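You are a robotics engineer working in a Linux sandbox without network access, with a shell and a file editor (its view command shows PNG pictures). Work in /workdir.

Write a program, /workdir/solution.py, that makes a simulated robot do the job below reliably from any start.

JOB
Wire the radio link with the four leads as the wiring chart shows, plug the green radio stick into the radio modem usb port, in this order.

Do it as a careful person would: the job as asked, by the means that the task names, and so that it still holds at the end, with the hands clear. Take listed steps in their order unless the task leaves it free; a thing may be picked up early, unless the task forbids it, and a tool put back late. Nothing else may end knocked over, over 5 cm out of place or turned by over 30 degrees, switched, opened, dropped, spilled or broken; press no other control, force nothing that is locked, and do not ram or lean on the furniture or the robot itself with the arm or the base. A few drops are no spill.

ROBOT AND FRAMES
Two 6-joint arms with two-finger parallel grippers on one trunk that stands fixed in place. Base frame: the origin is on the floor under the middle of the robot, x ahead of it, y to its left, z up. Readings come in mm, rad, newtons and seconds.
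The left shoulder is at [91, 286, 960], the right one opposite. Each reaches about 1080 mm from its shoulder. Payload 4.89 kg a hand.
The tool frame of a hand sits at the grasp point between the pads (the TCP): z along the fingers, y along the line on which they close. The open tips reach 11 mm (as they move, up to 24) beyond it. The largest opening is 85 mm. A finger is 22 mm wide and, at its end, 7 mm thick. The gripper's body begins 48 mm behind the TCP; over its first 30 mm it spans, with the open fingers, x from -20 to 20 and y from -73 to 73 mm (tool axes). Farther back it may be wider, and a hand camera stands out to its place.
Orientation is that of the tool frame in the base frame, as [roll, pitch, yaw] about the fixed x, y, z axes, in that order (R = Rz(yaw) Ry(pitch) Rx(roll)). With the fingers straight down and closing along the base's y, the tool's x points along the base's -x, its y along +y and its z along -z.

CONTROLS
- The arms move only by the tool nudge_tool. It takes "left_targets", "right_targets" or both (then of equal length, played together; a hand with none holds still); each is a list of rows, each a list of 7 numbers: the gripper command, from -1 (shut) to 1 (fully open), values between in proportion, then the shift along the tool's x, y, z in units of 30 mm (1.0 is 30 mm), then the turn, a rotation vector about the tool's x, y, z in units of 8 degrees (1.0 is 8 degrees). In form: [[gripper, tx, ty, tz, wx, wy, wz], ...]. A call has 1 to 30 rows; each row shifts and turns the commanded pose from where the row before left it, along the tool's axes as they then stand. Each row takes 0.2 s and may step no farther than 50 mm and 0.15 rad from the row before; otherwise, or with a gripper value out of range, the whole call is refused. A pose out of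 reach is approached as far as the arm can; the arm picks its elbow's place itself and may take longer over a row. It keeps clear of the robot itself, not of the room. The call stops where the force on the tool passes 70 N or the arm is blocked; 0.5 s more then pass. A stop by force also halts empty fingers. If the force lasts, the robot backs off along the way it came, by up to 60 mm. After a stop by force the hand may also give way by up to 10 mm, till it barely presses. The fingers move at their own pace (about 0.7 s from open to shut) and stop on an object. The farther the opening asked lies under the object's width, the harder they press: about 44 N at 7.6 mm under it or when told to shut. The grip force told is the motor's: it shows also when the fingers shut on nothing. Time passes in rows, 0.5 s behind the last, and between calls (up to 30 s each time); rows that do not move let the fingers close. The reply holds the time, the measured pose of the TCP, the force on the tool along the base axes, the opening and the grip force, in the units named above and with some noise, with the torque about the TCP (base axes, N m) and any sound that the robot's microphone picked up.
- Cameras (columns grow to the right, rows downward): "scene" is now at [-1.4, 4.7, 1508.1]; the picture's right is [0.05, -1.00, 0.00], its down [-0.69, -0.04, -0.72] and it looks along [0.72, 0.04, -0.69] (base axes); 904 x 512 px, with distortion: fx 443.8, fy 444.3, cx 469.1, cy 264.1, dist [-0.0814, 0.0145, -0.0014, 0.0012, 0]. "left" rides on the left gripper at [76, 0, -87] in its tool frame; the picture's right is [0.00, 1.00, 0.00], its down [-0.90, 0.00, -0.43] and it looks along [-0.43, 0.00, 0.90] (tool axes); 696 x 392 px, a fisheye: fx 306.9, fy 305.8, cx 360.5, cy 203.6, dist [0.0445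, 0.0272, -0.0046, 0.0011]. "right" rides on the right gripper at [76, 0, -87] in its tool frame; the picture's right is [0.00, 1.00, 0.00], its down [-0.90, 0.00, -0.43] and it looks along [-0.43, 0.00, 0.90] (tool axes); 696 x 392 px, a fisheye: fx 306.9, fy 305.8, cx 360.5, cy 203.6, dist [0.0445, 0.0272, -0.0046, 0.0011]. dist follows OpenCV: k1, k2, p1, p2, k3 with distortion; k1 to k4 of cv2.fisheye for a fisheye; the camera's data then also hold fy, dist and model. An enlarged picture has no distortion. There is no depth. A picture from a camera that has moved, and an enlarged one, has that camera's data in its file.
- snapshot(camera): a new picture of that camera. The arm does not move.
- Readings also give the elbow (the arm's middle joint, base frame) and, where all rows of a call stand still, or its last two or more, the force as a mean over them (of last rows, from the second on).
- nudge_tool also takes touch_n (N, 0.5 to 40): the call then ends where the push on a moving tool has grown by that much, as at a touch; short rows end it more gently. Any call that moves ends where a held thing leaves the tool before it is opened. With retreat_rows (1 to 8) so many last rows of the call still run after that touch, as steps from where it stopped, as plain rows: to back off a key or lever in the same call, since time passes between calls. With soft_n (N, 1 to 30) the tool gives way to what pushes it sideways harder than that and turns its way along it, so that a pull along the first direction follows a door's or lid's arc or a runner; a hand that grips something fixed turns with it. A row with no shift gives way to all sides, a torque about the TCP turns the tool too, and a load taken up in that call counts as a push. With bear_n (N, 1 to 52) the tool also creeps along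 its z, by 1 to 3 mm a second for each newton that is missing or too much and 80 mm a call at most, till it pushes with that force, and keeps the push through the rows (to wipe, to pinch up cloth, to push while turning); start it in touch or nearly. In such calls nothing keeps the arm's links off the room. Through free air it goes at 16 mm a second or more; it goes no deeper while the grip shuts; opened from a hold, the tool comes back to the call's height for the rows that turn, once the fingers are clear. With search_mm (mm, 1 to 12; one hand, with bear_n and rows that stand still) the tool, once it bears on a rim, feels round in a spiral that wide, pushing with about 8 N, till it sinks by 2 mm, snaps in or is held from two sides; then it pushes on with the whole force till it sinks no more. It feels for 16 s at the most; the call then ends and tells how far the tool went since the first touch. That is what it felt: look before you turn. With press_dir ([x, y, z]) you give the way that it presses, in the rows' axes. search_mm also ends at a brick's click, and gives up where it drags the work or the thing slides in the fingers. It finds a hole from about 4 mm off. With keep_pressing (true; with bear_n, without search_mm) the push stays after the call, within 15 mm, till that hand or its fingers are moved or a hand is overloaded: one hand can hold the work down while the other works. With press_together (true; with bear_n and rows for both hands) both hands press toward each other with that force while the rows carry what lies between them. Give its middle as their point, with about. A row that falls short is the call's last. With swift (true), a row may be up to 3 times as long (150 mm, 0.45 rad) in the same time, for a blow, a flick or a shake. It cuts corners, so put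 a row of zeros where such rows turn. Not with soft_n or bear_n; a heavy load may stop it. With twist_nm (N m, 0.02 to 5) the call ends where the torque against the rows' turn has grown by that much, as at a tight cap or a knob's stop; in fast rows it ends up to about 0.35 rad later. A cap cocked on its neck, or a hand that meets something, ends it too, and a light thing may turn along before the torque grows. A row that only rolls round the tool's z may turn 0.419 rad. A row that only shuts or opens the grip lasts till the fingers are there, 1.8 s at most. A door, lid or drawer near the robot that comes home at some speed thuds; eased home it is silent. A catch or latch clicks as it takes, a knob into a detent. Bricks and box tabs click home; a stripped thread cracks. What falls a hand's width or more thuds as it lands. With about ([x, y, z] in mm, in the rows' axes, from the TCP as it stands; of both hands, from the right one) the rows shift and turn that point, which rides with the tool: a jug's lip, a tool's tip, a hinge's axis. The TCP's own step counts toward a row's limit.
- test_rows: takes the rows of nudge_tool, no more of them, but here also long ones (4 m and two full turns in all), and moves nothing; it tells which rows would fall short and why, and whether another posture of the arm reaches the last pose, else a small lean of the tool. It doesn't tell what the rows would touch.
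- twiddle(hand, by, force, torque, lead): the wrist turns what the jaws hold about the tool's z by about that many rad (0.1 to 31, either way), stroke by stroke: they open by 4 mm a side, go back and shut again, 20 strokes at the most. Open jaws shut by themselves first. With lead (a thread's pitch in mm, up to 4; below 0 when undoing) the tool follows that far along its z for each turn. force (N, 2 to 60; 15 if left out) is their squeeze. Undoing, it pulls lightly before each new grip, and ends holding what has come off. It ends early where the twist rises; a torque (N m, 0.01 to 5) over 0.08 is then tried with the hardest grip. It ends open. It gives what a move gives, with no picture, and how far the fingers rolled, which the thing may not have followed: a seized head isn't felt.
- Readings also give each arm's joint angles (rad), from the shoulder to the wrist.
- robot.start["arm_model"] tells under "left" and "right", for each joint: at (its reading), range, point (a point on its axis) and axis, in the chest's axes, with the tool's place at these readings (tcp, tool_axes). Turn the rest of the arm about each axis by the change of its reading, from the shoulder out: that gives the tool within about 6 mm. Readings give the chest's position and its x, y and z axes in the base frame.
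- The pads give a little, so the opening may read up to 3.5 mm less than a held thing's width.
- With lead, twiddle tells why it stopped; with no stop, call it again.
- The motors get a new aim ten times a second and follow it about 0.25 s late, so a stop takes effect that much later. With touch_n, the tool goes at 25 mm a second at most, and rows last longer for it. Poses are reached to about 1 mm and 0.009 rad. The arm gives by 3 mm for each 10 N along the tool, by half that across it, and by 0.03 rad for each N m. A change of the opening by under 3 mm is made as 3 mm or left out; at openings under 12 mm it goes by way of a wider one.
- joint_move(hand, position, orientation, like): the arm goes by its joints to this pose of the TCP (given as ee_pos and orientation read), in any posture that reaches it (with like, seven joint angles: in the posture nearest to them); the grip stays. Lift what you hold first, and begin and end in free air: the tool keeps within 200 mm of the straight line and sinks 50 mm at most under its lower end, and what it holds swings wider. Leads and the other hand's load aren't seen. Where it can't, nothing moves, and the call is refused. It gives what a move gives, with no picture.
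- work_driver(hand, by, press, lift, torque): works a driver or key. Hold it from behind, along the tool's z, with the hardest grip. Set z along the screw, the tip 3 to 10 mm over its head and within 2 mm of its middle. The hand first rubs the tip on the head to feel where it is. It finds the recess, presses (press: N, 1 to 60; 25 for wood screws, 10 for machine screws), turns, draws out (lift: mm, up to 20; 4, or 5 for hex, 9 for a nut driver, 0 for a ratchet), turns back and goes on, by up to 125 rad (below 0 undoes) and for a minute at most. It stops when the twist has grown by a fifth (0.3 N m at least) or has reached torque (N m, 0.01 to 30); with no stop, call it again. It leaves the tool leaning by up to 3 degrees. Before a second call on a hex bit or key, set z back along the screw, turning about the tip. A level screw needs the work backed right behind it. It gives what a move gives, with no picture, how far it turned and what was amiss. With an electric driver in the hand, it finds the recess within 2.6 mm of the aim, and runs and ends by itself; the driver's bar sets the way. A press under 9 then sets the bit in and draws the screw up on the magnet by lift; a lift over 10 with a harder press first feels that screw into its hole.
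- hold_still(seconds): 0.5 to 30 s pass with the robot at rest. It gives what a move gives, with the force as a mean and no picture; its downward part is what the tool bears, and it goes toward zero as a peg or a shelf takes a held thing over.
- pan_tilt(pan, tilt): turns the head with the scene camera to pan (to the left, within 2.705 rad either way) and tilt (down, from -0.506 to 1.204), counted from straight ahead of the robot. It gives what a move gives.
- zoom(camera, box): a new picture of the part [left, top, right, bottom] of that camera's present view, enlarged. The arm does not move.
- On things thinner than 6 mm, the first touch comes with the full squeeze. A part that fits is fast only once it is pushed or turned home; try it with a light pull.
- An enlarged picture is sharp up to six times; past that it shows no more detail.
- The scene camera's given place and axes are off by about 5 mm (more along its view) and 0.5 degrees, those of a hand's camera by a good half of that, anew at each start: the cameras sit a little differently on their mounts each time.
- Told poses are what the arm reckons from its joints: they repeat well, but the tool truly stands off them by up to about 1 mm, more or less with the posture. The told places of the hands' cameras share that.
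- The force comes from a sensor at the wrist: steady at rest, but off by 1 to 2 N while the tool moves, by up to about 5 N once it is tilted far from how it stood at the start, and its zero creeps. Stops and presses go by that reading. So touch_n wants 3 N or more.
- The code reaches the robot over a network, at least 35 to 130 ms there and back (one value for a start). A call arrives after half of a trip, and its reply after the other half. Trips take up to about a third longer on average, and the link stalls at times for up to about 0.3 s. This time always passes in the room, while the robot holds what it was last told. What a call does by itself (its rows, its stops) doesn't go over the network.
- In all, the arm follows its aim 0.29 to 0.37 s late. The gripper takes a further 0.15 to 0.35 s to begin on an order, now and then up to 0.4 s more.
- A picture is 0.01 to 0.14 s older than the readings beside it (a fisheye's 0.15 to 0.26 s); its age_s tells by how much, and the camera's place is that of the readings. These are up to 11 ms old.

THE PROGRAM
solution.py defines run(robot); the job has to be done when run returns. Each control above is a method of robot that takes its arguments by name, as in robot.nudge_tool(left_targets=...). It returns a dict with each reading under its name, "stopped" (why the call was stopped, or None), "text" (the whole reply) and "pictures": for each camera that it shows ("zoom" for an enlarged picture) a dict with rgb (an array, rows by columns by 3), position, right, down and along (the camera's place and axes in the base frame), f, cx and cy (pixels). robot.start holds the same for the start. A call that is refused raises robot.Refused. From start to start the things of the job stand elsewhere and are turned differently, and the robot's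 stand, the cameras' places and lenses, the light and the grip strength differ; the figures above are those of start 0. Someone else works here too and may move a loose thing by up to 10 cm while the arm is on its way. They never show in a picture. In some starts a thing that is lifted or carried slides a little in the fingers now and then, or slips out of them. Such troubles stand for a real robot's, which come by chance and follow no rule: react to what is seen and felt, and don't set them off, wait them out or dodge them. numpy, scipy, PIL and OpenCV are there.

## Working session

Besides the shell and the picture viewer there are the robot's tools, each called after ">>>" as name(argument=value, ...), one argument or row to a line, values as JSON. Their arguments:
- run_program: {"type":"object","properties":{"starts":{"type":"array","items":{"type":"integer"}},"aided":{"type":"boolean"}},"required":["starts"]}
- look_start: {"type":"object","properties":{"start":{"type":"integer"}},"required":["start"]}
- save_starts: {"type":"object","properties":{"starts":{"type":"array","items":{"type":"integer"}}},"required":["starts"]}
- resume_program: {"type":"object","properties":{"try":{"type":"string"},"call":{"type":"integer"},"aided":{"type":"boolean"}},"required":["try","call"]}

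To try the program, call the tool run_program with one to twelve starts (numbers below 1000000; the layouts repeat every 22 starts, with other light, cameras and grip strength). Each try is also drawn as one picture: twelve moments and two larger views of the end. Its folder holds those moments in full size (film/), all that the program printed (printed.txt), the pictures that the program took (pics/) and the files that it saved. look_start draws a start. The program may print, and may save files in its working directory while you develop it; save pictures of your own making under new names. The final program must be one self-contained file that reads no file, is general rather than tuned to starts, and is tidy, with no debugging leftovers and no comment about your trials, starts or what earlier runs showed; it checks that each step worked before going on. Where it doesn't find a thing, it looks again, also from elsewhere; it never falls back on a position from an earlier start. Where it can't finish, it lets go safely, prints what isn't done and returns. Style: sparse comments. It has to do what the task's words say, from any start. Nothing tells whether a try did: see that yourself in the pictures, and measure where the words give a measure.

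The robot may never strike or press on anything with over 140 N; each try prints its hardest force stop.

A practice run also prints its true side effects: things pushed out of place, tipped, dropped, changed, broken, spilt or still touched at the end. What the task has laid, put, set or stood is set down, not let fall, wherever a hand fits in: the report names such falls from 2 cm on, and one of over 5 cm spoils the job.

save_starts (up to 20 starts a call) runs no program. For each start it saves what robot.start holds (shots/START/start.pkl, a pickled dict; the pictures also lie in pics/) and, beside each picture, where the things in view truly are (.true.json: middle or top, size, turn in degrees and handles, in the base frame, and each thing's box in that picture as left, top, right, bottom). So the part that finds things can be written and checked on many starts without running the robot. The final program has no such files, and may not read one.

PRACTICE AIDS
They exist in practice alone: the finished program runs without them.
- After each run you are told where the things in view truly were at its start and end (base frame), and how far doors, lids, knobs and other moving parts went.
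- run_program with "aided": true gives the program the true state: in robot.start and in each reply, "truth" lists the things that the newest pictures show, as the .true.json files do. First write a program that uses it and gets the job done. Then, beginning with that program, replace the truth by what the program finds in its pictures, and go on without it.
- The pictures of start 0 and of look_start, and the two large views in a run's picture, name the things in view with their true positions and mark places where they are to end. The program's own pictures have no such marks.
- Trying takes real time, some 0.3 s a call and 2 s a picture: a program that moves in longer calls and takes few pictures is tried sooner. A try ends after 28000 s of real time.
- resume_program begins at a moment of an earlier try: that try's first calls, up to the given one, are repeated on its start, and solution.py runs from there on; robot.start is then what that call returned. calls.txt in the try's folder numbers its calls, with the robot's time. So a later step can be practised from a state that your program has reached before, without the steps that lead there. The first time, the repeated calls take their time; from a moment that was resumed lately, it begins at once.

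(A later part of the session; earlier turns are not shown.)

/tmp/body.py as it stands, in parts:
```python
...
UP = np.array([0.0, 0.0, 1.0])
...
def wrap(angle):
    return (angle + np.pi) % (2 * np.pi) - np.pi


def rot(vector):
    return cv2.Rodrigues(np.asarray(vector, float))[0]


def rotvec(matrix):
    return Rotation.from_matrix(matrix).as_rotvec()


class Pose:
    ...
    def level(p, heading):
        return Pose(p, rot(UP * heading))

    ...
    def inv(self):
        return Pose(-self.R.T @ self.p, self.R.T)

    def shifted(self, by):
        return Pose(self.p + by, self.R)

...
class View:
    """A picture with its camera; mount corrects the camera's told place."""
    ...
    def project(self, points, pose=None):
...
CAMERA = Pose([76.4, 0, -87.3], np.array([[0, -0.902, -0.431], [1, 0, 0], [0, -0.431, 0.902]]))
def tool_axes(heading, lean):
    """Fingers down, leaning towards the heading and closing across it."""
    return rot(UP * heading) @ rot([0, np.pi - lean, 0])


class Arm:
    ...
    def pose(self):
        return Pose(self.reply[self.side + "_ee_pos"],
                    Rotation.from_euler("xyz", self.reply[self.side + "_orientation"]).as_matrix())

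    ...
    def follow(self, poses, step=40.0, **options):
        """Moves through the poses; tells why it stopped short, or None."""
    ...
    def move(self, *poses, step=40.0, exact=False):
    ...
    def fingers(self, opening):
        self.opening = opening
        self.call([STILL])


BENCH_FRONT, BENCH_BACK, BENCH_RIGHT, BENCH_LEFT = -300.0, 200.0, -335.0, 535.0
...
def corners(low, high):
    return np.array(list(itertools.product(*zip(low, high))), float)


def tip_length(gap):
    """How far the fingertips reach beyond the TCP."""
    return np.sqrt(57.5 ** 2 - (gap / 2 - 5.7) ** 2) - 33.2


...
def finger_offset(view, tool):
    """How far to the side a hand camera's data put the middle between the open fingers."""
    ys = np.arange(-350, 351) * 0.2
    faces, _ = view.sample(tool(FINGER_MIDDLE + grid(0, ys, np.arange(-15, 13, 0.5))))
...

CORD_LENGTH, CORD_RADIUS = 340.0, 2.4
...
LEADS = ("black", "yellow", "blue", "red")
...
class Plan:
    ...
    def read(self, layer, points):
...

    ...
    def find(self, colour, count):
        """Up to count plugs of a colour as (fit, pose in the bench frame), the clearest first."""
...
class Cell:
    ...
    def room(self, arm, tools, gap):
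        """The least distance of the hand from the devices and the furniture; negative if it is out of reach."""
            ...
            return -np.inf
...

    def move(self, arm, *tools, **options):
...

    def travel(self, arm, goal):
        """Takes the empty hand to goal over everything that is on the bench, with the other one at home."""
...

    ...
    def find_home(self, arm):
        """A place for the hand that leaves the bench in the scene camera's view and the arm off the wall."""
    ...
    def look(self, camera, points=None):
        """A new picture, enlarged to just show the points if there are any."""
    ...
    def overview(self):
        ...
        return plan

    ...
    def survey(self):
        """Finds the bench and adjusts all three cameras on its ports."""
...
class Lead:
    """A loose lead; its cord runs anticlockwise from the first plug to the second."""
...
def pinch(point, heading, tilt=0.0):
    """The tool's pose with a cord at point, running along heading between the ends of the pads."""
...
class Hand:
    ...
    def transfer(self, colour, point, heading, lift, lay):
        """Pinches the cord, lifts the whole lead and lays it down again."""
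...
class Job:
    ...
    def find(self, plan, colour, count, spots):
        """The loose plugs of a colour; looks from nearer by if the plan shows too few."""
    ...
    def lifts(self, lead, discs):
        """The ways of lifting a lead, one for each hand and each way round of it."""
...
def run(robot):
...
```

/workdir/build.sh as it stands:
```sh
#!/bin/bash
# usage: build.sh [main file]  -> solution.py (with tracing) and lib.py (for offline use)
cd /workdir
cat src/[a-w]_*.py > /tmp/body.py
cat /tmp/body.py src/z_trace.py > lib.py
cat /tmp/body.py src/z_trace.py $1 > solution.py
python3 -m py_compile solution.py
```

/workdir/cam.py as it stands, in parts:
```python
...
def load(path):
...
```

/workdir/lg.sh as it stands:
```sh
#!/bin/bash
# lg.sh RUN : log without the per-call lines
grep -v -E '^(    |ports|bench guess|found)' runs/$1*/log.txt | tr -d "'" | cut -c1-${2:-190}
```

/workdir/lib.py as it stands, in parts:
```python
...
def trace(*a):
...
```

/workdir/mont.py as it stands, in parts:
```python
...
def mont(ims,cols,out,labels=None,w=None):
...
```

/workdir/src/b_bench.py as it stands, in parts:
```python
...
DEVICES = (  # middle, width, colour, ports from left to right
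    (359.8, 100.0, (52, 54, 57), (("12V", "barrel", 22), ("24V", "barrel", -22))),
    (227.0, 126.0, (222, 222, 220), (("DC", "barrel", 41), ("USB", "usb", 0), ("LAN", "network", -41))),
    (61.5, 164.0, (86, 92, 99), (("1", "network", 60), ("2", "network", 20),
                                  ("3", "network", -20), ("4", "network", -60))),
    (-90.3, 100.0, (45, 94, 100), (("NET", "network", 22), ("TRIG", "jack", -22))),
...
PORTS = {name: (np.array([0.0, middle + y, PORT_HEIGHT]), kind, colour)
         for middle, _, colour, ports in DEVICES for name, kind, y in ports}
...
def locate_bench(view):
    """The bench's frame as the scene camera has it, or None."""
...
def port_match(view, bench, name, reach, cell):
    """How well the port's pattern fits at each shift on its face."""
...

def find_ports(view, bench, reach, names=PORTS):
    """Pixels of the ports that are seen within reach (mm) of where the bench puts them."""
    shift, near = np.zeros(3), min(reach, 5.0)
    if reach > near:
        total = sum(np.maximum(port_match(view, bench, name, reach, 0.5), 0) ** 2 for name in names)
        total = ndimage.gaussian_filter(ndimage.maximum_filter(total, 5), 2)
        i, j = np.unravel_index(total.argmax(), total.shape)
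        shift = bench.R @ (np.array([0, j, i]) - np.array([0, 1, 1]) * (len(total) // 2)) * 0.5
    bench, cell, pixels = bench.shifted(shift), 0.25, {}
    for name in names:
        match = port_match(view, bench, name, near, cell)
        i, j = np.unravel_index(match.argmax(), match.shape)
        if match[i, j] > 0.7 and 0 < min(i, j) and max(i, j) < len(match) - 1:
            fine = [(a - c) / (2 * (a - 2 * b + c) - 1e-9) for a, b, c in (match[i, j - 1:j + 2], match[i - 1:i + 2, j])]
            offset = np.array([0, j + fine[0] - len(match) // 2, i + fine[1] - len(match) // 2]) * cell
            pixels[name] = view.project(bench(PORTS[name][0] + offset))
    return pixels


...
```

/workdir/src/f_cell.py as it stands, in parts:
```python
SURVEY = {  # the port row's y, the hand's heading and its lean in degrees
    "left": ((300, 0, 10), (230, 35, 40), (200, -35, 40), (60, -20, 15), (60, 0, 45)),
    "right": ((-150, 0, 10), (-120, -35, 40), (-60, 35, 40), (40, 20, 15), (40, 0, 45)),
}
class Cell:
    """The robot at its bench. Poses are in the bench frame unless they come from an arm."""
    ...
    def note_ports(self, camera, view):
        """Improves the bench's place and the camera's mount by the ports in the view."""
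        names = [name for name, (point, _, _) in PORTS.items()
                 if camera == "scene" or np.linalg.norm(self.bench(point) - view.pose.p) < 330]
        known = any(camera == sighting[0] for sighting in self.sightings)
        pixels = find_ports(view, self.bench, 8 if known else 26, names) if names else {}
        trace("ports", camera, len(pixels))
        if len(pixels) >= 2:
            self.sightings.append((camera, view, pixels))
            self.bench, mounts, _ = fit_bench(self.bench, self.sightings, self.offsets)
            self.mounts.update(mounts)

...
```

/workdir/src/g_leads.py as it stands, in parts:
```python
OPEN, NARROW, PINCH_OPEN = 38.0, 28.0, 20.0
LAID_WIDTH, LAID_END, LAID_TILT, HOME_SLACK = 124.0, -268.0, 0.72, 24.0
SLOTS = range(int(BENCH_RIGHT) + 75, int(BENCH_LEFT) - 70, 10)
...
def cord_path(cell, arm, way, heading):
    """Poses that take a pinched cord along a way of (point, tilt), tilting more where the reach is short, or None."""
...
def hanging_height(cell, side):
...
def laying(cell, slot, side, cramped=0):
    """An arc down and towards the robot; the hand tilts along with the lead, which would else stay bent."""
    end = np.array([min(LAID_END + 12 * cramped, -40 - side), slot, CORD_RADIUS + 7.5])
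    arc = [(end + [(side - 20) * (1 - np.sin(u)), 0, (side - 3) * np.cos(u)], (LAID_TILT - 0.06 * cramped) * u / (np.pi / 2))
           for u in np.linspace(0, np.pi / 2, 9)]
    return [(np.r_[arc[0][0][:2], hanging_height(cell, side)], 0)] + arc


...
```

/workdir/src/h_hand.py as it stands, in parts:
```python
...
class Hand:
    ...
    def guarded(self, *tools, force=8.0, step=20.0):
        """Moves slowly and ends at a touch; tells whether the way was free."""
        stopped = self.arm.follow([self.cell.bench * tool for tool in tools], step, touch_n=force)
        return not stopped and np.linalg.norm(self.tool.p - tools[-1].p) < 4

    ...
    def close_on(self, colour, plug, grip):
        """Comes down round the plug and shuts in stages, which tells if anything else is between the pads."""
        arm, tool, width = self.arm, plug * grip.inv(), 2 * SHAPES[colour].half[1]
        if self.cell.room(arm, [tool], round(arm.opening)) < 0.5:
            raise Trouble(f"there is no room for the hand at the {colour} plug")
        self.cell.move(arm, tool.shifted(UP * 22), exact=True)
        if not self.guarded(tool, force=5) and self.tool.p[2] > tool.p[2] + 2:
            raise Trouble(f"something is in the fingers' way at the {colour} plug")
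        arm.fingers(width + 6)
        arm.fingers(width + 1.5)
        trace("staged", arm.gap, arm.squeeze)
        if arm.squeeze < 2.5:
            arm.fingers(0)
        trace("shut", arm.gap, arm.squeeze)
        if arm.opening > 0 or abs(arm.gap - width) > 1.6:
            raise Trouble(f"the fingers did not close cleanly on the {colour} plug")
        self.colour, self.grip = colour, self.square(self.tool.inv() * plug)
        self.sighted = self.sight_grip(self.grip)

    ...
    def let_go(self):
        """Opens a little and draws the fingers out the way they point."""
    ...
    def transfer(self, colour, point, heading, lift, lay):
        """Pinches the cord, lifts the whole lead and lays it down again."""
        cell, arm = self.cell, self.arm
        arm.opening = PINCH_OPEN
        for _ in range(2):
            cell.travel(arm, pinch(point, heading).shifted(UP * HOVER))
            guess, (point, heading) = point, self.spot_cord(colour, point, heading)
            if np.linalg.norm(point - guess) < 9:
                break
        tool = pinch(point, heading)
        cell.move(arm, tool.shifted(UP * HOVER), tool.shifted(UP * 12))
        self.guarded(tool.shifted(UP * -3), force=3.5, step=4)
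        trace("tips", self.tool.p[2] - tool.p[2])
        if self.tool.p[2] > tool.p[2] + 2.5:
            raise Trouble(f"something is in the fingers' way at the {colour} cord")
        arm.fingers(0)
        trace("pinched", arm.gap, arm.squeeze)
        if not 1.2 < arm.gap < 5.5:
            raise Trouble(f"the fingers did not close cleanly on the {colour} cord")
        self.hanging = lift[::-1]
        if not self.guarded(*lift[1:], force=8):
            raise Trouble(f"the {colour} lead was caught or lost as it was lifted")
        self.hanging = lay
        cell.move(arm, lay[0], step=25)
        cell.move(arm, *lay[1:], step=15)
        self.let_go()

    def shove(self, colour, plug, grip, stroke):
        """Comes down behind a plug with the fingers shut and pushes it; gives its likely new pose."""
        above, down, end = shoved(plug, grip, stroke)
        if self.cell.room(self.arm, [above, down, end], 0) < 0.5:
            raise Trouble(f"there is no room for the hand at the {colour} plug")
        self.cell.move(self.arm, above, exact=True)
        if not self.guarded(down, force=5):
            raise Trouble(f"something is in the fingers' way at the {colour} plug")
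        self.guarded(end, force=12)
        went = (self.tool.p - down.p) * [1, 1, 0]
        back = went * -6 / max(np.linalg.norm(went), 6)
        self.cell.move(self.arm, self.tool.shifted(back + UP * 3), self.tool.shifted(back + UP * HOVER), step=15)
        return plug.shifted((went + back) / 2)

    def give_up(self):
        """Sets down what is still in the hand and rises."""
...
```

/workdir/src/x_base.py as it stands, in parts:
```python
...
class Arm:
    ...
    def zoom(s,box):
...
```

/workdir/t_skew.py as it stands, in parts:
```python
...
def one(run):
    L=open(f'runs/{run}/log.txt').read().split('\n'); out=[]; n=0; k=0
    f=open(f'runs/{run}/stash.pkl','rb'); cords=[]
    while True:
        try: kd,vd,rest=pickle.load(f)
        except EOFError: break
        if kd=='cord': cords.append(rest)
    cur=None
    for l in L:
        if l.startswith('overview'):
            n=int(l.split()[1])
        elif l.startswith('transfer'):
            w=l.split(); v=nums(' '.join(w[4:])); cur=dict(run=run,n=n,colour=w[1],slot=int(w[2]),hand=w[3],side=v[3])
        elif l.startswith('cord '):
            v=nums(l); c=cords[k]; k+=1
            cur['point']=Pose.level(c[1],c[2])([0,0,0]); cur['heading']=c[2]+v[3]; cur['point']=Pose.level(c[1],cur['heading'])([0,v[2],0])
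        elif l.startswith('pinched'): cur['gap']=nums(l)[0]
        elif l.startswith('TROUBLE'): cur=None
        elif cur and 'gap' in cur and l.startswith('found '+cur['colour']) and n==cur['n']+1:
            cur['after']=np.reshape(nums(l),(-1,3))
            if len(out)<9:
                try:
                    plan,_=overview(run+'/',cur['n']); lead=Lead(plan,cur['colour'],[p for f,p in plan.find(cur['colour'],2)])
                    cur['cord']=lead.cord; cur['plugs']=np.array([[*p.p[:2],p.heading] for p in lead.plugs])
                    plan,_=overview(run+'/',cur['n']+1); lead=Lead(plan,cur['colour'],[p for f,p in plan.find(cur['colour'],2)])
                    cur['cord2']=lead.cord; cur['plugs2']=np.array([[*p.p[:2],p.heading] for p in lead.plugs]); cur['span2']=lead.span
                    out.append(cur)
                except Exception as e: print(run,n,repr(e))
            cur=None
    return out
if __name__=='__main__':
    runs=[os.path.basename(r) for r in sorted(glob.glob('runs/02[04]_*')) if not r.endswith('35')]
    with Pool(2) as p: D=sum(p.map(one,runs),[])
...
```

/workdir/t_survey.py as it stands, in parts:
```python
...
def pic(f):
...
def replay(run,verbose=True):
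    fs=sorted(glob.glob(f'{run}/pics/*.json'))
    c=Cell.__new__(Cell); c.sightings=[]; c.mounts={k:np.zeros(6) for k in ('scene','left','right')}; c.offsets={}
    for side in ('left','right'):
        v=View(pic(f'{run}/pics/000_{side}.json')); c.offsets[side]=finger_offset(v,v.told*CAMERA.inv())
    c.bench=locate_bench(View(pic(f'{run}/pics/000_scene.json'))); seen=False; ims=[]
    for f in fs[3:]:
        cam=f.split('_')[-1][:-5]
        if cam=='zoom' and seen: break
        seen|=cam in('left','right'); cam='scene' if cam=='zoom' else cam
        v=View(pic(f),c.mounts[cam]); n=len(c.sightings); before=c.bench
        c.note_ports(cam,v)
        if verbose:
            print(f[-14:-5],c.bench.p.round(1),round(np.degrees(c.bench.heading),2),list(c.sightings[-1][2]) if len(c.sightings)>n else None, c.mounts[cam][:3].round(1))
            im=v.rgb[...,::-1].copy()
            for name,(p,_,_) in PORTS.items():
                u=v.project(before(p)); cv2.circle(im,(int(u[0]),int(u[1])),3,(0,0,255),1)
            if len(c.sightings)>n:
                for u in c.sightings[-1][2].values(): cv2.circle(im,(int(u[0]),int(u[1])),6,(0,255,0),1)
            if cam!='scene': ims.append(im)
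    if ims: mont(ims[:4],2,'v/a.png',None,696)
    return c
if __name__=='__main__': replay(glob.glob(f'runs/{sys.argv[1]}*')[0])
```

View /workdir/v/a.png

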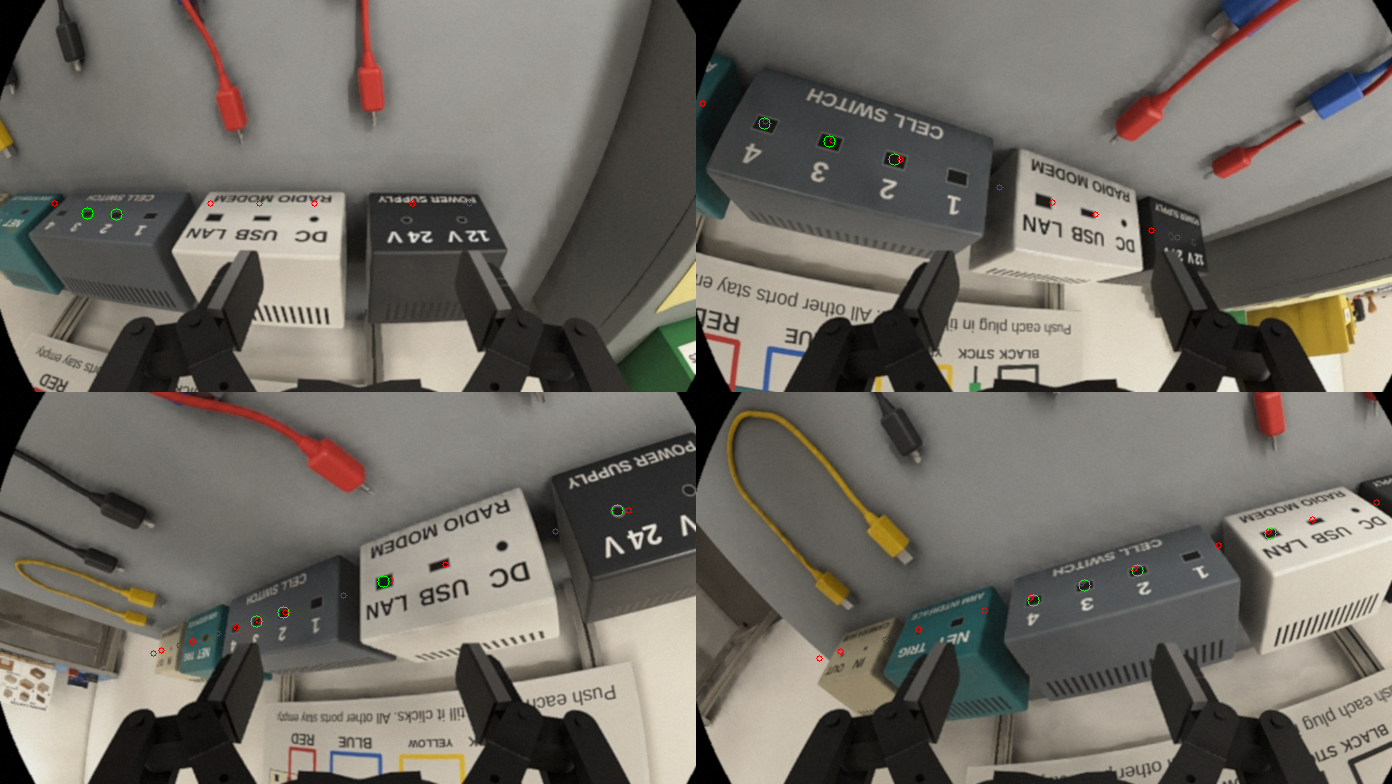

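```bash
cd /workdir && cat > sub.py <<'E'
def sub(p, *pairs):
    p='/workdir/src/'+p; s=open(p).read()
    for a,b in pairs:
        assert s.count(a)==1,(p,a,s.count(a))
        s=s.replace(a,b)
    open(p,'w').write(s)
E
python3 - <<'E'
from sub import sub
sub('b_bench.py',('''def find_ports(view, bench, reach, names=PORTS):
    """Pixels of the ports that are seen within reach (mm) of where the bench puts them."""
    shift, near = np.zeros(3), min(reach, 5.0)
    if reach > near:
        total = sum(np.maximum(port_match(view, bench, name, reach, 0.5), 0) ** 2 for name in names)
        total = ndimage.gaussian_filter(ndimage.maximum_filter(total, 5), 2)
        i, j = np.unravel_index(total.argmax(), total.shape)
        shift = bench.R @ (np.array([0, j, i]) - np.array([0, 1, 1]) * (len(total) // 2)) * 0.5
    bench, cell, pixels = bench.shifted(shift), 0.25, {}
''','''def find_ports(view, bench, reach, names=PORTS, depths=(0,)):
    """Pixels of the ports that are seen within reach (mm) of where the bench puts them."""
    near, cell, pixels = min(reach, 5.0), 0.25, {}
    if reach > near:
        total = np.array([sum(np.maximum(port_match(view, bench * Pose([depth, 0, 0]), name, reach, 0.5), 0) ** 2
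                              for name in names) for depth in depths])
        total = ndimage.gaussian_filter(ndimage.maximum_filter(total, (1, 5, 5)), (0, 2, 2))
        k, i, j = np.unravel_index(total.argmax(), total.shape)
        bench = bench * Pose([depths[k], 0.5 * j - reach, 0.5 * i - reach])
'''))
sub('f_cell.py',('''    "left": ((300, 0, 10), (230, 35, 40), (200, -35, 40), (60, -20, 15), (60, 0, 45)),
    "right": ((-150, 0, 10), (-120, -35, 40), (-60, 35, 40), (40, 20, 15), (40, 0, 45)),''',
'''    "left": ((60, 0, 45), (60, -20, 15), (200, -35, 40), (230, 35, 40), (300, 0, 10)),
    "right": ((40, 0, 45), (40, 20, 15), (-60, 35, 40), (-120, -35, 40), (-150, 0, 10)),'''),
('''        pixels = find_ports(view, self.bench, 8 if known else 26, names) if names else {}
        trace("ports", camera, len(pixels))
        if len(pixels) >= 2:
''','''        reach, depths = (8, (-5, 0, 5)) if known else (30, range(-20, 21, 5))
        pixels = find_ports(view, self.bench, reach, names, (0,) if camera == "scene" else depths) if names else {}
        trace("ports", camera, len(pixels))
        # Only all the ports of a device together rule out a slip by one port.
        if len(pixels) >= 2 if known else any(all(port[0] in pixels for port in device[3]) for device in DEVICES[1:3]):
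'''))
E
./build.sh; cat > t_survey2.py <<'E'
from t_survey import *
from multiprocessing import Pool
def one(run):
    fs=sorted(glob.glob(f'{run}/pics/*.json'))[3:]
    c=Cell.__new__(Cell); c.sightings=[]; c.mounts={k:np.zeros(6) for k in ('scene','left','right')}; c.offsets={}
    for side in ('left','right'):
        v=View(pic(f'{run}/pics/000_{side}.json')); c.offsets[side]=finger_offset(v,v.told*CAMERA.inv())
    c.bench=locate_bench(View(pic(f'{run}/pics/000_scene.json')))
    k=next(i for i in range(5,99) if 'zoom' in fs[i]); out=[]
    old=[l for l in open(run+'/log.txt') if l.startswith('bench [')][0][6:32]
    for f in fs[:4]+[f for f in fs[:k] if 'left' in f][::-1]+[f for f in fs[:k] if 'right' in f][::-1]:
        cam=f.split('_')[-1][:-5].replace('zoom','scene'); n=len(c.sightings)
        c.note_ports(cam,View(pic(f),c.mounts[cam])); out.append(len(c.sightings[-1][2]) if len(c.sightings)>n else 0)
    return f"{run[5:]} {c.bench.p.round(1)} {np.degrees(c.bench.heading):.2f} old {old} {out}"
if __name__=='__main__':
    with Pool(2) as p: print('\n'.join(p.map(one,sorted(glob.glob('runs/02[04]_*')))))
E
OMP_NUM_THREADS=1 python3 t_survey2.py
```

```text
020_start0 [895.9   0.  741. ] -0.04 old [896.0 0.3 741.0] -0.05 [- [11, 7, 11, 5, 9, 8, 8, 7, 8, 10, 10, 7, 6, 7]
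020_start11 [8.947e+02 1.000e-01 7.406e+02] 0.04 old [895.0 0.3 741.1] 0.10 [-6 [11, 7, 11, 5, 8, 8, 7, 7, 7, 10, 10, 7, 7, 7]
020_start15 [894.6   1.4 740.2] 0.03 old [894.7 1.7 740.8] 0.21 [-2 [10, 8, 11, 5, 9, 9, 8, 7, 8, 10, 10, 7, 7, 7]
020_start18 [633.2  74.9 740.6] -45.00 old [633.5 74.9 740.9] -44.98  [10, 4, 10, 6, 10, 8, 7, 7, 7, 10, 10, 7, 7, 7]
020_start20 [633.   74.3 741.1] -45.20 old [633.5 74.5 741.4] -45.18  [10, 4, 10, 6, 10, 8, 8, 7, 7, 10, 10, 7, 7, 7]
020_start4 [8.943e+02 6.000e-01 7.396e+02] 0.17 old [894.6 0.7 740.0] 0.18 [-6 [12, 7, 11, 5, 9, 8, 8, 7, 7, 10, 10, 7, 6, 7]
020_start5 [895.3  49.2 739.8] -0.09 old [895.5 49.9 740.0] -0.05 [ [10, 8, 11, 5, 10, 8, 7, 7, 7, 10, 10, 7, 6, 7]
020_start9 [633.   76.1 740.9] -44.94 old [633.3 75.7 741.5] -44.87  [10, 4, 10, 6, 9, 8, 7, 7, 7, 10, 10, 7, 7, 7]
024_start23 [632.7  75.  739.6] -45.11 old [632.7 74.9 739.8] -45.09  [10, 4, 7, 5, 9, 9, 8, 8, 8, 10, 10, 7, 7, 7]
024_start24 [894.4  -0.  738.8] -0.03 old [894.5 0.3 738.8] -0.03 [- [12, 8, 11, 5, 9, 9, 7, 7, 7, 10, 10, 7, 7, 7]
024_start25 [8.945e+02 7.000e-01 7.396e+02] 0.09 old [894.5 0.6 739.7] 0.11 [-2 [12, 7, 11, 5, 9, 8, 8, 7, 8, 10, 10, 7, 7, 7]
024_start28 [8.943e+02 4.000e-01 7.391e+02] 0.02 old [894.4 0.1 739.2] 0.01 [-3 [10, 8, 11, 5, 9, 8, 8, 7, 7, 10, 10, 7, 7, 7]
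024_start30 [ 8.952e+02 -3.000e-01  7.402e+02] -0.13 old [895.1 -0.2 740.0] -0.17 [ [11, 7, 12, 5, 8, 8, 8, 6, 7, 10, 10, 7, 7, 7]
024_start32 [895.1  -1.2 740.5] -0.05 old [895.1 -0.7 740.5] -0.07 [ [11, 6, 11, 5, 9, 8, 8, 6, 7, 10, 10, 7, 6, 7]
024_start34 [894.5  -1.3 739.9] -0.14 old [894.6 -1.0 740.0] -0.15 [ [10, 8, 11, 5, 9, 8, 8, 7, 7, 10, 10, 7, 7, 7]
024_start35 [895.5  49.6 740.6] -0.06 old [894.8 9.9 740.6] -0.41 [2 [11, 8, 11, 5, 11, 8, 7, 7, 7, 10, 9, 6, 6, 6]
024_start36 [ 8.953e+02 -6.000e-01  7.404e+02] -0.09 old [895.3 -0.5 740.4] -0.08 [ [10, 7, 12, 5, 8, 8, 7, 6, 7, 10, 10, 7, 6, 7]
024_start38 [894.3  -0.  739.5] -0.00 old [894.3 -0.3 739.6] 0.01 [- [10, 7, 11, 5, 8, 8, 8, 6, 7, 10, 10, 7, 7, 7]
024_start39 [894.9  49.6 739. ] -0.01 old [894.8 49.6 738.9] -0.03 [ [11, 7, 11, 5, 9, 8, 8, 7, 7, 10, 10, 7, 7, 7]
024_start41 [ 8.949e+02 -4.000e-01  7.397e+02] 0.14 old [894.9 -0.2 739.6] 0.16 [- [12, 7, 11, 5, 9, 8, 7, 7, 7, 10, 10, 7, 7, 7]
```

```bash
cd /workdir && python3 - <<'E'
from sub import sub
sub('g_leads.py',('LAID_WIDTH, LAID_END, LAID_TILT, HOME_SLACK = 124.0, -268.0, 0.72, 24.0','LAID_WIDTH, LAID_END, LAID_TILT, LAID_PULL, HOME_SLACK = 124.0, -270.0, 0.72, 24.0, 24.0'),
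('''    """An arc down and towards the robot; the hand tilts along with the lead, which would else stay bent."""
    end = np.array([min(LAID_END + 12 * cramped, -40 - side), slot, CORD_RADIUS + 7.5])
    arc = [(end + [(side - 20) * (1 - np.sin(u)), 0, (side - 3) * np.cos(u)], (LAID_TILT - 0.06 * cramped) * u / (np.pi / 2))
           for u in np.linspace(0, np.pi / 2, 9)]
    return [(np.r_[arc[0][0][:2], hanging_height(cell, side)], 0)] + arc
''','''    """An arc down and towards the robot, and a short pull so that the cord won't spring into the opening hand.

    The hand tilts along with the lead, which would else stay bent.
    """
    end = np.array([min(LAID_END + 12 * cramped, -40 - side - LAID_PULL), slot, CORD_RADIUS + 7.5])
    tilt = LAID_TILT - 0.06 * cramped
    arc = [(end + [LAID_PULL + (side - 20) * (1 - np.sin(u)), 0, (side - 3) * np.cos(u)], tilt * u / (np.pi / 2))
           for u in np.linspace(0, np.pi / 2, 9)]
    return [(np.r_[arc[0][0][:2], hanging_height(cell, side)], 0), *arc, (end, tilt)]
'''))
sub('h_hand.py',('''np.linalg.norm(self.tool.p - tools[-1].p) < 4''','''np.linalg.norm(self.tool.p - tools[-1].p) < 7'''),
('''        if arm.squeeze < 2.5:
''','''        if arm.squeeze < 2.5 or arm.gap < width + 0.7:
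'''),
('''        self.guarded(tool.shifted(UP * -3), force=3.5, step=4)
''','''        droop = np.clip(0.15 * (BENCH_FRONT - 12 - point[0]), 0, 5)
        self.guarded(tool.shifted(UP * (-3 - droop)), force=3.5, step=4)
'''),
('''        cell.move(arm, *lay[1:], step=15)
        self.let_go()
''','''        cell.move(arm, *lay[1:], step=15)
        self.shed_cord()

    def shed_cord(self):
        """Draws the fingers off the cord, then opens wide and turns upright, so that it can't stay on one of them."""
        cell, arm, tool = self.cell, self.arm, self.tool
        self.hanging = None
        arm.fingers(14)
        arm.follow([cell.bench * tool.shifted(tool.R[:, 2] * -16)], 10)
        arm.fingers(44)
        tips, tilt = tool([0, 0, tip_length(44)]), rotvec(tool.R @ tool_axes(tool.heading + np.pi, 0).T)
        for kept in (0, 0.3, 0.6, 1):
            axes = rot(tilt * (kept - 1)) @ tool.R
            way = [Pose(tips + UP * up - axes[:, 2] * tip_length(44), axes) for up in (14, 70)]
            if cell.room(arm, way, 44) > 2:
                break
        arm.follow([cell.bench * pose for pose in way], 15)
'''))
E
cat > revive.py <<'E'
# revive.py RUN N : python source of revive(robot) that rebuilds a Job from overview N of a run
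import sys,glob,pickle
run=glob.glob(f'/workdir/runs/{sys.argv[1]}*')[0]; bp,bh,mounts,plugged=pickle.load(open(f'{run}/over{int(sys.argv[2]):02d}.pkl','rb'))
S=pickle.load(open('/workdir/shots/0/start.pkl','rb'))
model={k:{a:(b.tolist() if hasattr(b,"tolist") else b) for a,b in v.items()} for k,v in S["arm_model"].items() if isinstance(v,dict)}
print(f'''
def revive(robot):
    robot.start.setdefault("arm_model", {model!r})
    robot.start["pictures"] = {{c: robot.snapshot(camera=c)["pictures"][c] for c in ("scene", "left", "right")}}
    job = Job(robot); cell = job.cell
    cell.bench, cell.plugged = Pose.level({bp.tolist()}, {float(bh)}), {plugged!r}
    cell.mounts = {{k: np.array(v) for k, v in { {k:v.tolist() for k,v in mounts.items()}!r}.items()}}
    cell.homes = {{side: cell.find_home(arm) for side, arm in cell.arms.items()}}
    for side, arm in cell.arms.items():
        arm.opening = 0 if arm.squeeze > 5 else arm.gap
        arm.joints = {{"left": [-0.23, 0.183, 0.0, 1.702, 1.885, 1.571, -0.229], "right": [0.379, 0.227, 0.0, 1.426, 1.655, 1.569, 0.38]}}[side]
    return job
''')
E
cat > src/x_rel.py <<'E'

def run(robot):
    job = revive(robot); cell = job.cell; hand = job.hands[0]; arm = hand.arm; right = cell.arms["right"]
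    p = np.array([627.0, 200.0, 750.0])
    axes = tool_axes(np.pi / 2, 0.75)
    goal = Pose(p - axes @ (CAMERA.p + 380 * CAMERA.R[:, 2]), axes)
    right.move(goal.shifted(UP * 100), goal)
    def see():
        pic = robot.snapshot(camera="right")["pictures"]["right"]
        u, v = View(pic).project(p + UP * 20 + [30, 0, 0])
        robot.zoom(camera="right", box=[int(u - 90), int(v - 90), int(u + 90), int(v + 90)])
    if arm.pose.p[2] > 900:
        lay = cord_path(cell, arm, laying(cell, 150, 185), wrap(hand.tool.heading + np.pi))
        cell.move(arm, lay[0], step=25); cell.move(arm, *lay[1:], step=15)
    see()
    call = arm.call
    def seen(*a, **k):
        r = call(*a, **k); see(); return r
    arm.call = seen
    hand.shed_cord()
    arm.call = call
    cell.overview()
E
python3 revive.py 024_start39 7 > /tmp/rv.py; cat /tmp/rv.py src/x_rel.py > /tmp/main.py; ./build.sh /tmp/main.py
```

```text
(no output)
```

>>> resume_program(
  try="024_start39",
  call=132,
)

```text
start 39: the program ran to its end; ended at 376 s after 23 calls; force stops 0; side effects: rl yellow lead is still touched; picture: runs/026_start39/film.png
truly, at the start (base frame, mm): blue network lead middle [656.0, 412.0, 743.0]; blue network plug middle [766.0, 456.0, 747.0], turned -94.0 degrees; blue network plug middle [758.0, 353.0, 747.0], turned -94.0 degrees; red trigger lead middle [698.0, 283.0, 743.0]; red trigger plug middle [815.0, 299.0, 747.0], turned -108.0 degrees; red trigger plug middle [783.0, 200.0, 747.0], turned -108.0 degrees; black power lead middle [656.0, 30.0, 744.0]; black power plug middle [755.0, 93.0, 747.0], turned -84.0 degrees; black power plug middle [765.0, -11.0, 748.0], turned -83.0 degrees; yellow network lead middle [752.0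, 24.0, 743.0]; yellow network plug middle [865.0, 60.0, 747.0], turned -99.0 degrees; yellow network plug middle [849.0, -43.0, 747.0], turned -99.0 degrees; green radio stick middle [889.0, 508.0, 748.0], turned -78.0 degrees
truly, at the end (base frame, mm): blue network lead middle [674.0, 52.0, 744.0]; blue network plug middle [773.0, 109.0, 747.0], turned -95.0 degrees; blue network plug middle [785.0, 11.0, 747.0], turned -78.0 degrees; red trigger lead middle [678.0, -119.0, 743.0]; red trigger plug middle [782.0, -66.0, 747.0], turned -96.0 degrees; red trigger plug middle [785.0, -169.0, 747.0], turned -82.0 degrees; black power lead middle [680.0, 360.0, 743.0]; black power plug middle [801.0, 379.0, 747.0], turned -111.0 degrees; black power plug middle [755.0, 277.0, 747.0], turned -94.0 degrees; yellow network lead middle [457.0, 468.0, 1085.0]; yellow network plug middle [419.0, 440.0, 994.0], turned 74.0 degrees; yellow network plug middle [463.0, 515.0, 970.0], turned 35.0 degrees; green radio stick middle [889.0, 508.0, 748.0], turned -78.0 degrees; radio modem usb port middle [901.0, 277.0, 780.0], turned -90.0 degrees
```

>>> resume_program(
  try="024_start39",
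  call=131,
)

```text
start 39: the program ran to its end; ended at 378 s after 25 calls; force stops 0; side effects: none; picture: runs/027_start39/film.png
truly, at the start (base frame, mm): blue network lead middle [656.0, 412.0, 743.0]; blue network plug middle [766.0, 456.0, 747.0], turned -94.0 degrees; blue network plug middle [758.0, 353.0, 747.0], turned -94.0 degrees; red trigger lead middle [698.0, 283.0, 743.0]; red trigger plug middle [815.0, 299.0, 747.0], turned -108.0 degrees; red trigger plug middle [783.0, 200.0, 747.0], turned -108.0 degrees; black power lead middle [656.0, 30.0, 744.0]; black power plug middle [755.0, 93.0, 747.0], turned -84.0 degrees; black power plug middle [765.0, -11.0, 748.0], turned -83.0 degrees; yellow network lead middle [752.0, 24.0, 743.0]; yellow network plug middle [865.0, 60.0, 747.0], turned -99.0 degrees; yellow network plug middle [849.0, -43.0, 747.0], turned -99.0 degrees; green radio stick middle [889.0, 508.0, 748.0], turned -78.0 degrees
truly, at the end (base frame, mm): blue network lead middle [674.0, 52.0, 744.0]; blue network plug middle [773.0, 109.0, 747.0], turned -95.0 degrees; blue network plug middle [785.0, 11.0, 747.0], turned -78.0 degrees; red trigger lead middle [678.0, -119.0, 743.0]; red trigger plug middle [782.0, -66.0, 747.0], turned -96.0 degrees; red trigger plug middle [785.0, -169.0, 747.0], turned -82.0 degrees; black power lead middle [680.0, 360.0, 743.0]; black power plug middle [801.0, 379.0, 747.0], turned -111.0 degrees; black power plug middle [755.0, 277.0, 747.0], turned -94.0 degrees; yellow network lead middle [636.0, 201.0, 750.0]; yellow network plug middle [735.0, 247.0, 747.0], turned -104.0 degrees; yellow network plug middle [739.0, 158.0, 747.0], turned -76.0 degrees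; green radio stick middle [889.0, 508.0, 748.0], turned -78.0 degrees; radio modem usb port middle [901.0, 277.0, 780.0], turned -90.0 degrees
truly, parts that move: top tool drawer unit drawer slides from 0 (shut) to 405 (open) mm: 0 at the start, 0 to 0 on the way, 0 at the end; second tool drawer unit drawer slides from 0 (shut) to 405 (open) mm: 0 at the start, 0 to 0 on the way, 0 at the end
```

```bash
cd /workdir && python3 - <<'E'
import cv2,glob,json
from mont import mont
fs=[]
for r in ("026","027"):
    P=sorted(glob.glob(f"runs/{r}_start39/pics/*zoom.png"))
    fs+=[p for p in P if json.load(open(p[:-3]+"json"))["position"][2]<1400][-5:]
mont([cv2.imread(f) for f in fs],5,'v/a.png',[f[5:8]+"/"+f[-12:-9] for f in fs],380)
E
```

```text
(no output)
```

View /workdir/v/a.png

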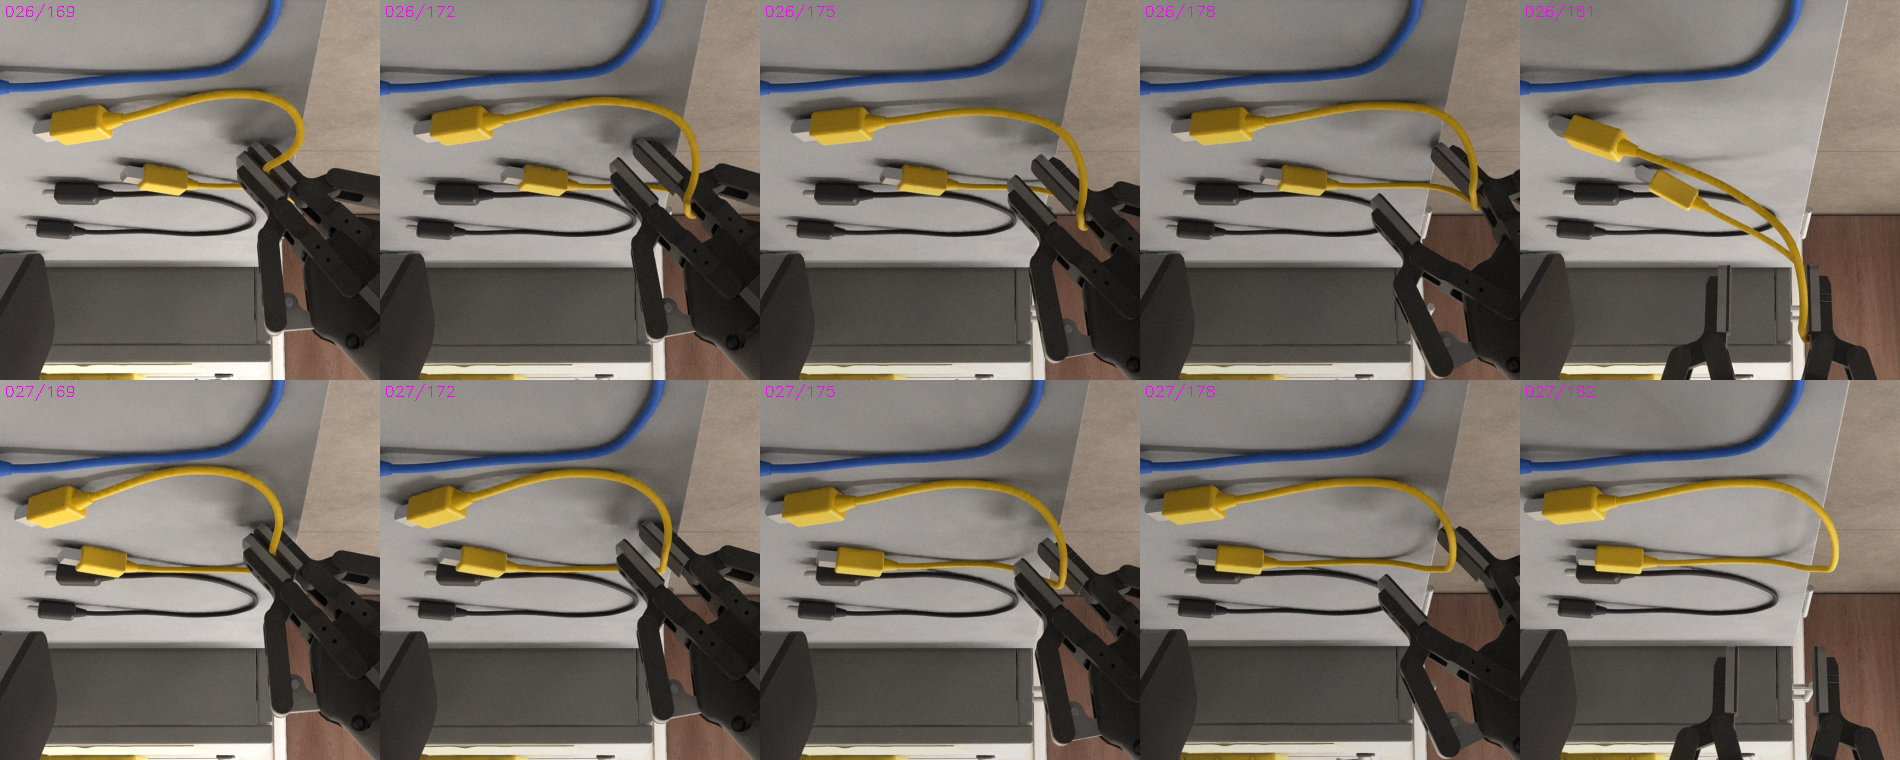

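```bash
cd /workdir && cat > src/x_var.py <<'E'

def run(robot):
    global LAID_TILT
    job = Job(robot); cell = job.cell
    cell.survey()
    V = {"blue": (0.72, "pinched", 380), "red": (0.4, "pinched", 210), "black": (0.0, "pinched", 10), "yellow": (0.72, "loose", -190)}
    for k in range(4):
        plan = cell.overview()
        L = {c: Lead(plan, c, job.find(plan, c, 2, [])) for c in LEADS}
        for c, (LAID_TILT, how, slot) in V.items():
            want = "left" if slot > 100 else "right"
            side, hand, flip, point, heading, lift = next(f for f in job.lifts(L[c], np.zeros((0, 3))) if f[1].arm.side == want)
            arm = hand.arm
            lay = cord_path(cell, arm, laying(cell, slot, side), flip - np.pi / 2)
            def shed():
                tips = hand.tool([0, 0, tip_length(5) - CORD_RADIUS])
                if how == "loose": arm.fingers(14)
                cell.move(arm, *[pinch(tips, flip - np.pi / 2, t) for t in np.linspace(LAID_TILT, 0, 4)], step=20)
                arm.fingers(50)
                cell.move(arm, hand.tool.shifted(UP * 60), step=20)
            hand.shed_cord = shed
            hand.transfer(c, point, heading, lift, lay)
            axes = tool_axes(np.pi / 2 * (1 if want == "right" else -1), 0.9)
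            p = np.array([-200, slot, 8.0])
            cell.travel(arm, Pose(p - axes @ (CAMERA.p + 260 * CAMERA.R[:, 2]) + UP * 10, axes))
            cell.look(arm.side, p + corners((-120, 0, -30), (120, 0, 50)))
            trace("side", c, k)
    cell.overview()
E
./build.sh src/x_var.py
```

```text
(no output)
```

>>> run_program(
  starts=[7],
)

```text
start 7: the program crashed; ended at 97 s after 43 calls; force stops 1, the hardest at 70 N; side effects: none; picture: runs/028_start7/film.png
truly, at the start (base frame, mm): blue network lead middle [719.0, 354.0, 743.0]; blue network plug middle [815.0, 423.0, 747.0], turned -81.0 degrees; blue network plug middle [832.0, 320.0, 747.0], turned -81.0 degrees; red trigger lead middle [716.0, 227.0, 743.0]; red trigger plug middle [831.0, 259.0, 747.0], turned -100.0 degrees; red trigger plug middle [812.0, 156.0, 747.0], turned -100.0 degrees; black power lead middle [701.0, 38.0, 743.0]; black power plug middle [818.0, 47.0, 747.0], turned -112.0 degrees; black power plug middle [779.0, -50.0, 747.0], turned -112.0 degrees; yellow network lead middle [690.0, -214.0, 743.0]; yellow network plug middle [765.0, -122.0, 747.0], turned -65.0 degrees; yellow network plug middle [809.0, -217.0, 747.0], turned -65.0 degrees; green radio stick middle [876.0, 482.0, 748.0], turned -96.0 degrees; yellow cleaning cloth middle [819.0, 708.0, 851.0], its own corners [[948.0, 849.0, 851.0], [688.0, 839.0, 851.0], [695.0, 576.0, 851.0], [954.0, 586.0, 852.0]], 100% lying open
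truly, at the end (base frame, mm): blue network lead middle [683.0, 383.0, 743.0]; blue network plug middle [783.0, 435.0, 747.0], turned -90.0 degrees; blue network plug middle [795.0, 343.0, 747.0], turned -85.0 degrees; red trigger lead middle [716.0, 227.0, 743.0]; red trigger plug middle [831.0, 259.0, 747.0], turned -100.0 degrees; red trigger plug middle [812.0, 156.0, 747.0], turned -100.0 degrees; black power lead middle [701.0, 38.0, 743.0]; black power plug middle [818.0, 47.0, 747.0], turned -112.0 degrees; black power plug middle [779.0, -50.0, 747.0], turned -112.0 degrees; yellow network lead middle [690.0, -214.0, 743.0]; yellow network plug middle [765.0, -122.0, 747.0], turned -65.0 degrees; yellow network plug middle [809.0, -217.0, 747.0], turned -65.0 degrees; green radio stick middle [876.0, 482.0, 748.0], turned -96.0 degrees; radio modem usb port middle [901.0, 227.0, 780.0], turned -90.0 degrees; yellow cleaning cloth middle [819.0, 708.0, 851.0], its own corners [[948.0, 849.0, 851.0], [688.0, 839.0, 851.0], [695.0, 576.0, 851.0], [954.0, 586.0, 852.0]], 100% lying open; top tool drawer unit drawer middle [776.0, 810.0, 745.0], slid to 0.0 (shut 0.0, open 405.0)
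truly, parts that move: top tool drawer unit drawer slides from 0 (shut) to 405 (open) mm: 0 at the start, 0 to 0 on the way, 0 at the end
Traceback (most recent call last):
  File "solution.py", line 1704, in run
    cell.travel(arm, Pose(p - axes @ (CAMERA.p + 260 * CAMERA.R[:, 2]) + UP * 10, axes))
    ~~~~~~~~~~~^^^^^^^^^^^^^^^^^^^^^^^^^^^^^^^^^^^^^^^^^^^^^^^^^^^^^^^^^^^^^^^^^^^^^^^^^
  File "solution.py", line 778, in travel
    self.hop(arm, goal)
    ~~~~~~~~^^^^^^^^^^^
  File "solution.py", line 790, in hop
    self.move(arm, a, b, goal)
    ~~~~~~~~~^^^^^^^^^^^^^^^^^
  File "solution.py", line 771, in move
    arm.move(*(self.bench * tool for tool in tools), **options)
    ~~~~~~~~^^^^^^^^^^^^^^^^^^^^^^^^^^^^^^^^^^^^^^^^^^^^^^^^^^^
  File "solution.py", line 402, in move
    raise Trouble(f"the {self.side} hand did not get where it was sent")
<run_path>.Trouble: the left hand did not get where it was sent
```

```bash
cd /workdir && python3 - <<'E'
from sub import sub
sub('x_var.py',('''            axes = tool_axes(np.pi / 2 * (1 if want == "right" else -1), 0.9)
            p = np.array([-200, slot, 8.0])
            cell.travel(arm, Pose(p - axes @ (CAMERA.p + 260 * CAMERA.R[:, 2]) + UP * 10, axes))
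''','''            axes = tool_axes(np.pi / 2, 0.9)
            p = np.array([-200, slot, 8.0]); arm = cell.arms["right"]
            tool = Pose(p - axes @ (CAMERA.p + 260 * CAMERA.R[:, 2]) + UP * 10, axes)
            if cell.room(arm, [tool], 50) < 10: trace("no room"); continue
            cell.travel(arm, tool)
'''))
E
./build.sh src/x_var.py
```

```text
(no output)
```

>>> run_program(
  starts=[7],
)

```text
start 7: the program ran to its end; ended at 866 s after 276 calls; force stops 0; side effects: none; picture: runs/029_start7/film.png
truly, at the start (base frame, mm): blue network lead middle [719.0, 354.0, 743.0]; blue network plug middle [815.0, 423.0, 747.0], turned -81.0 degrees; blue network plug middle [832.0, 320.0, 747.0], turned -81.0 degrees; red trigger lead middle [716.0, 227.0, 743.0]; red trigger plug middle [831.0, 259.0, 747.0], turned -100.0 degrees; red trigger plug middle [812.0, 156.0, 747.0], turned -100.0 degrees; black power lead middle [701.0, 38.0, 743.0]; black power plug middle [818.0, 47.0, 747.0], turned -112.0 degrees; black power plug middle [779.0, -50.0, 747.0], turned -112.0 degrees; yellow network lead middle [690.0, -214.0, 743.0]; yellow network plug middle [765.0, -122.0, 747.0], turned -65.0 degrees; yellow network plug middle [809.0, -217.0, 747.0], turned -65.0 degrees; green radio stick middle [876.0, 482.0, 748.0], turned -96.0 degrees; yellow cleaning cloth middle [819.0, 708.0, 851.0], its own corners [[948.0, 849.0, 851.0], [688.0, 839.0, 851.0], [695.0, 576.0, 851.0], [954.0, 586.0, 852.0]], 100% lying open
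truly, at the end (base frame, mm): blue network lead middle [684.0, 384.0, 744.0]; blue network plug middle [786.0, 432.0, 747.0], turned -90.0 degrees; blue network plug middle [795.0, 347.0, 747.0], turned -85.0 degrees; red trigger lead middle [682.0, 210.0, 743.0]; red trigger plug middle [787.0, 256.0, 747.0], turned -93.0 degrees; red trigger plug middle [790.0, 167.0, 747.0], turned -86.0 degrees; black power lead middle [683.0, 9.0, 743.0]; black power plug middle [784.0, 60.0, 747.0], turned -92.0 degrees; black power plug middle [791.0, -34.0, 747.0], turned -84.0 degrees; yellow network lead middle [689.0, -193.0, 743.0]; yellow network plug middle [798.0, -156.0, 747.0], turned -94.0 degrees; yellow network plug middle [795.0, -234.0, 747.0], turned -87.0 degrees; green radio stick middle [876.0, 482.0, 748.0], turned -96.0 degrees; radio modem usb port middle [901.0, 227.0, 780.0], turned -90.0 degrees
```

```bash
cd /workdir && python3 - <<'E'
import cv2,glob,json
from mont import mont
P=sorted(glob.glob(f"runs/029_start7/pics/*zoom.png"))
fs=[p for p in P if json.load(open(p[:-3]+"json"))["along"][2]>-0.5]
ims=[cv2.imread(f) for f in fs]; print(len(ims),ims[0].shape)
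ims=[im[im.shape[0]//2-130:im.shape[0]//2+130] for im in ims]
mont(ims,4,'v/a.png',None,470)
E
./lg.sh 029 | grep -E "pinched|no room|TROUBLE" | tr '\n' ' '
```

```text
16 (696, 696, 3)
pinched 4.00 36.70 pinched 3.30 37.00 pinched 4.00 37.10 pinched 3.50 36.50 pinched 3.50 37.10 pinched 4.00 37.00 pinched 3.50 37.10 pinched 4.00 36.90 pinched 3.50 36.70 pinched 4.00 36.90 pinched 3.50 36.80 pinched 4.00 37.20 pinched 3.50 36.60 pinched 3.50 36.60 pinched 3.50 36.50 pinched 3.50 37.10 
```

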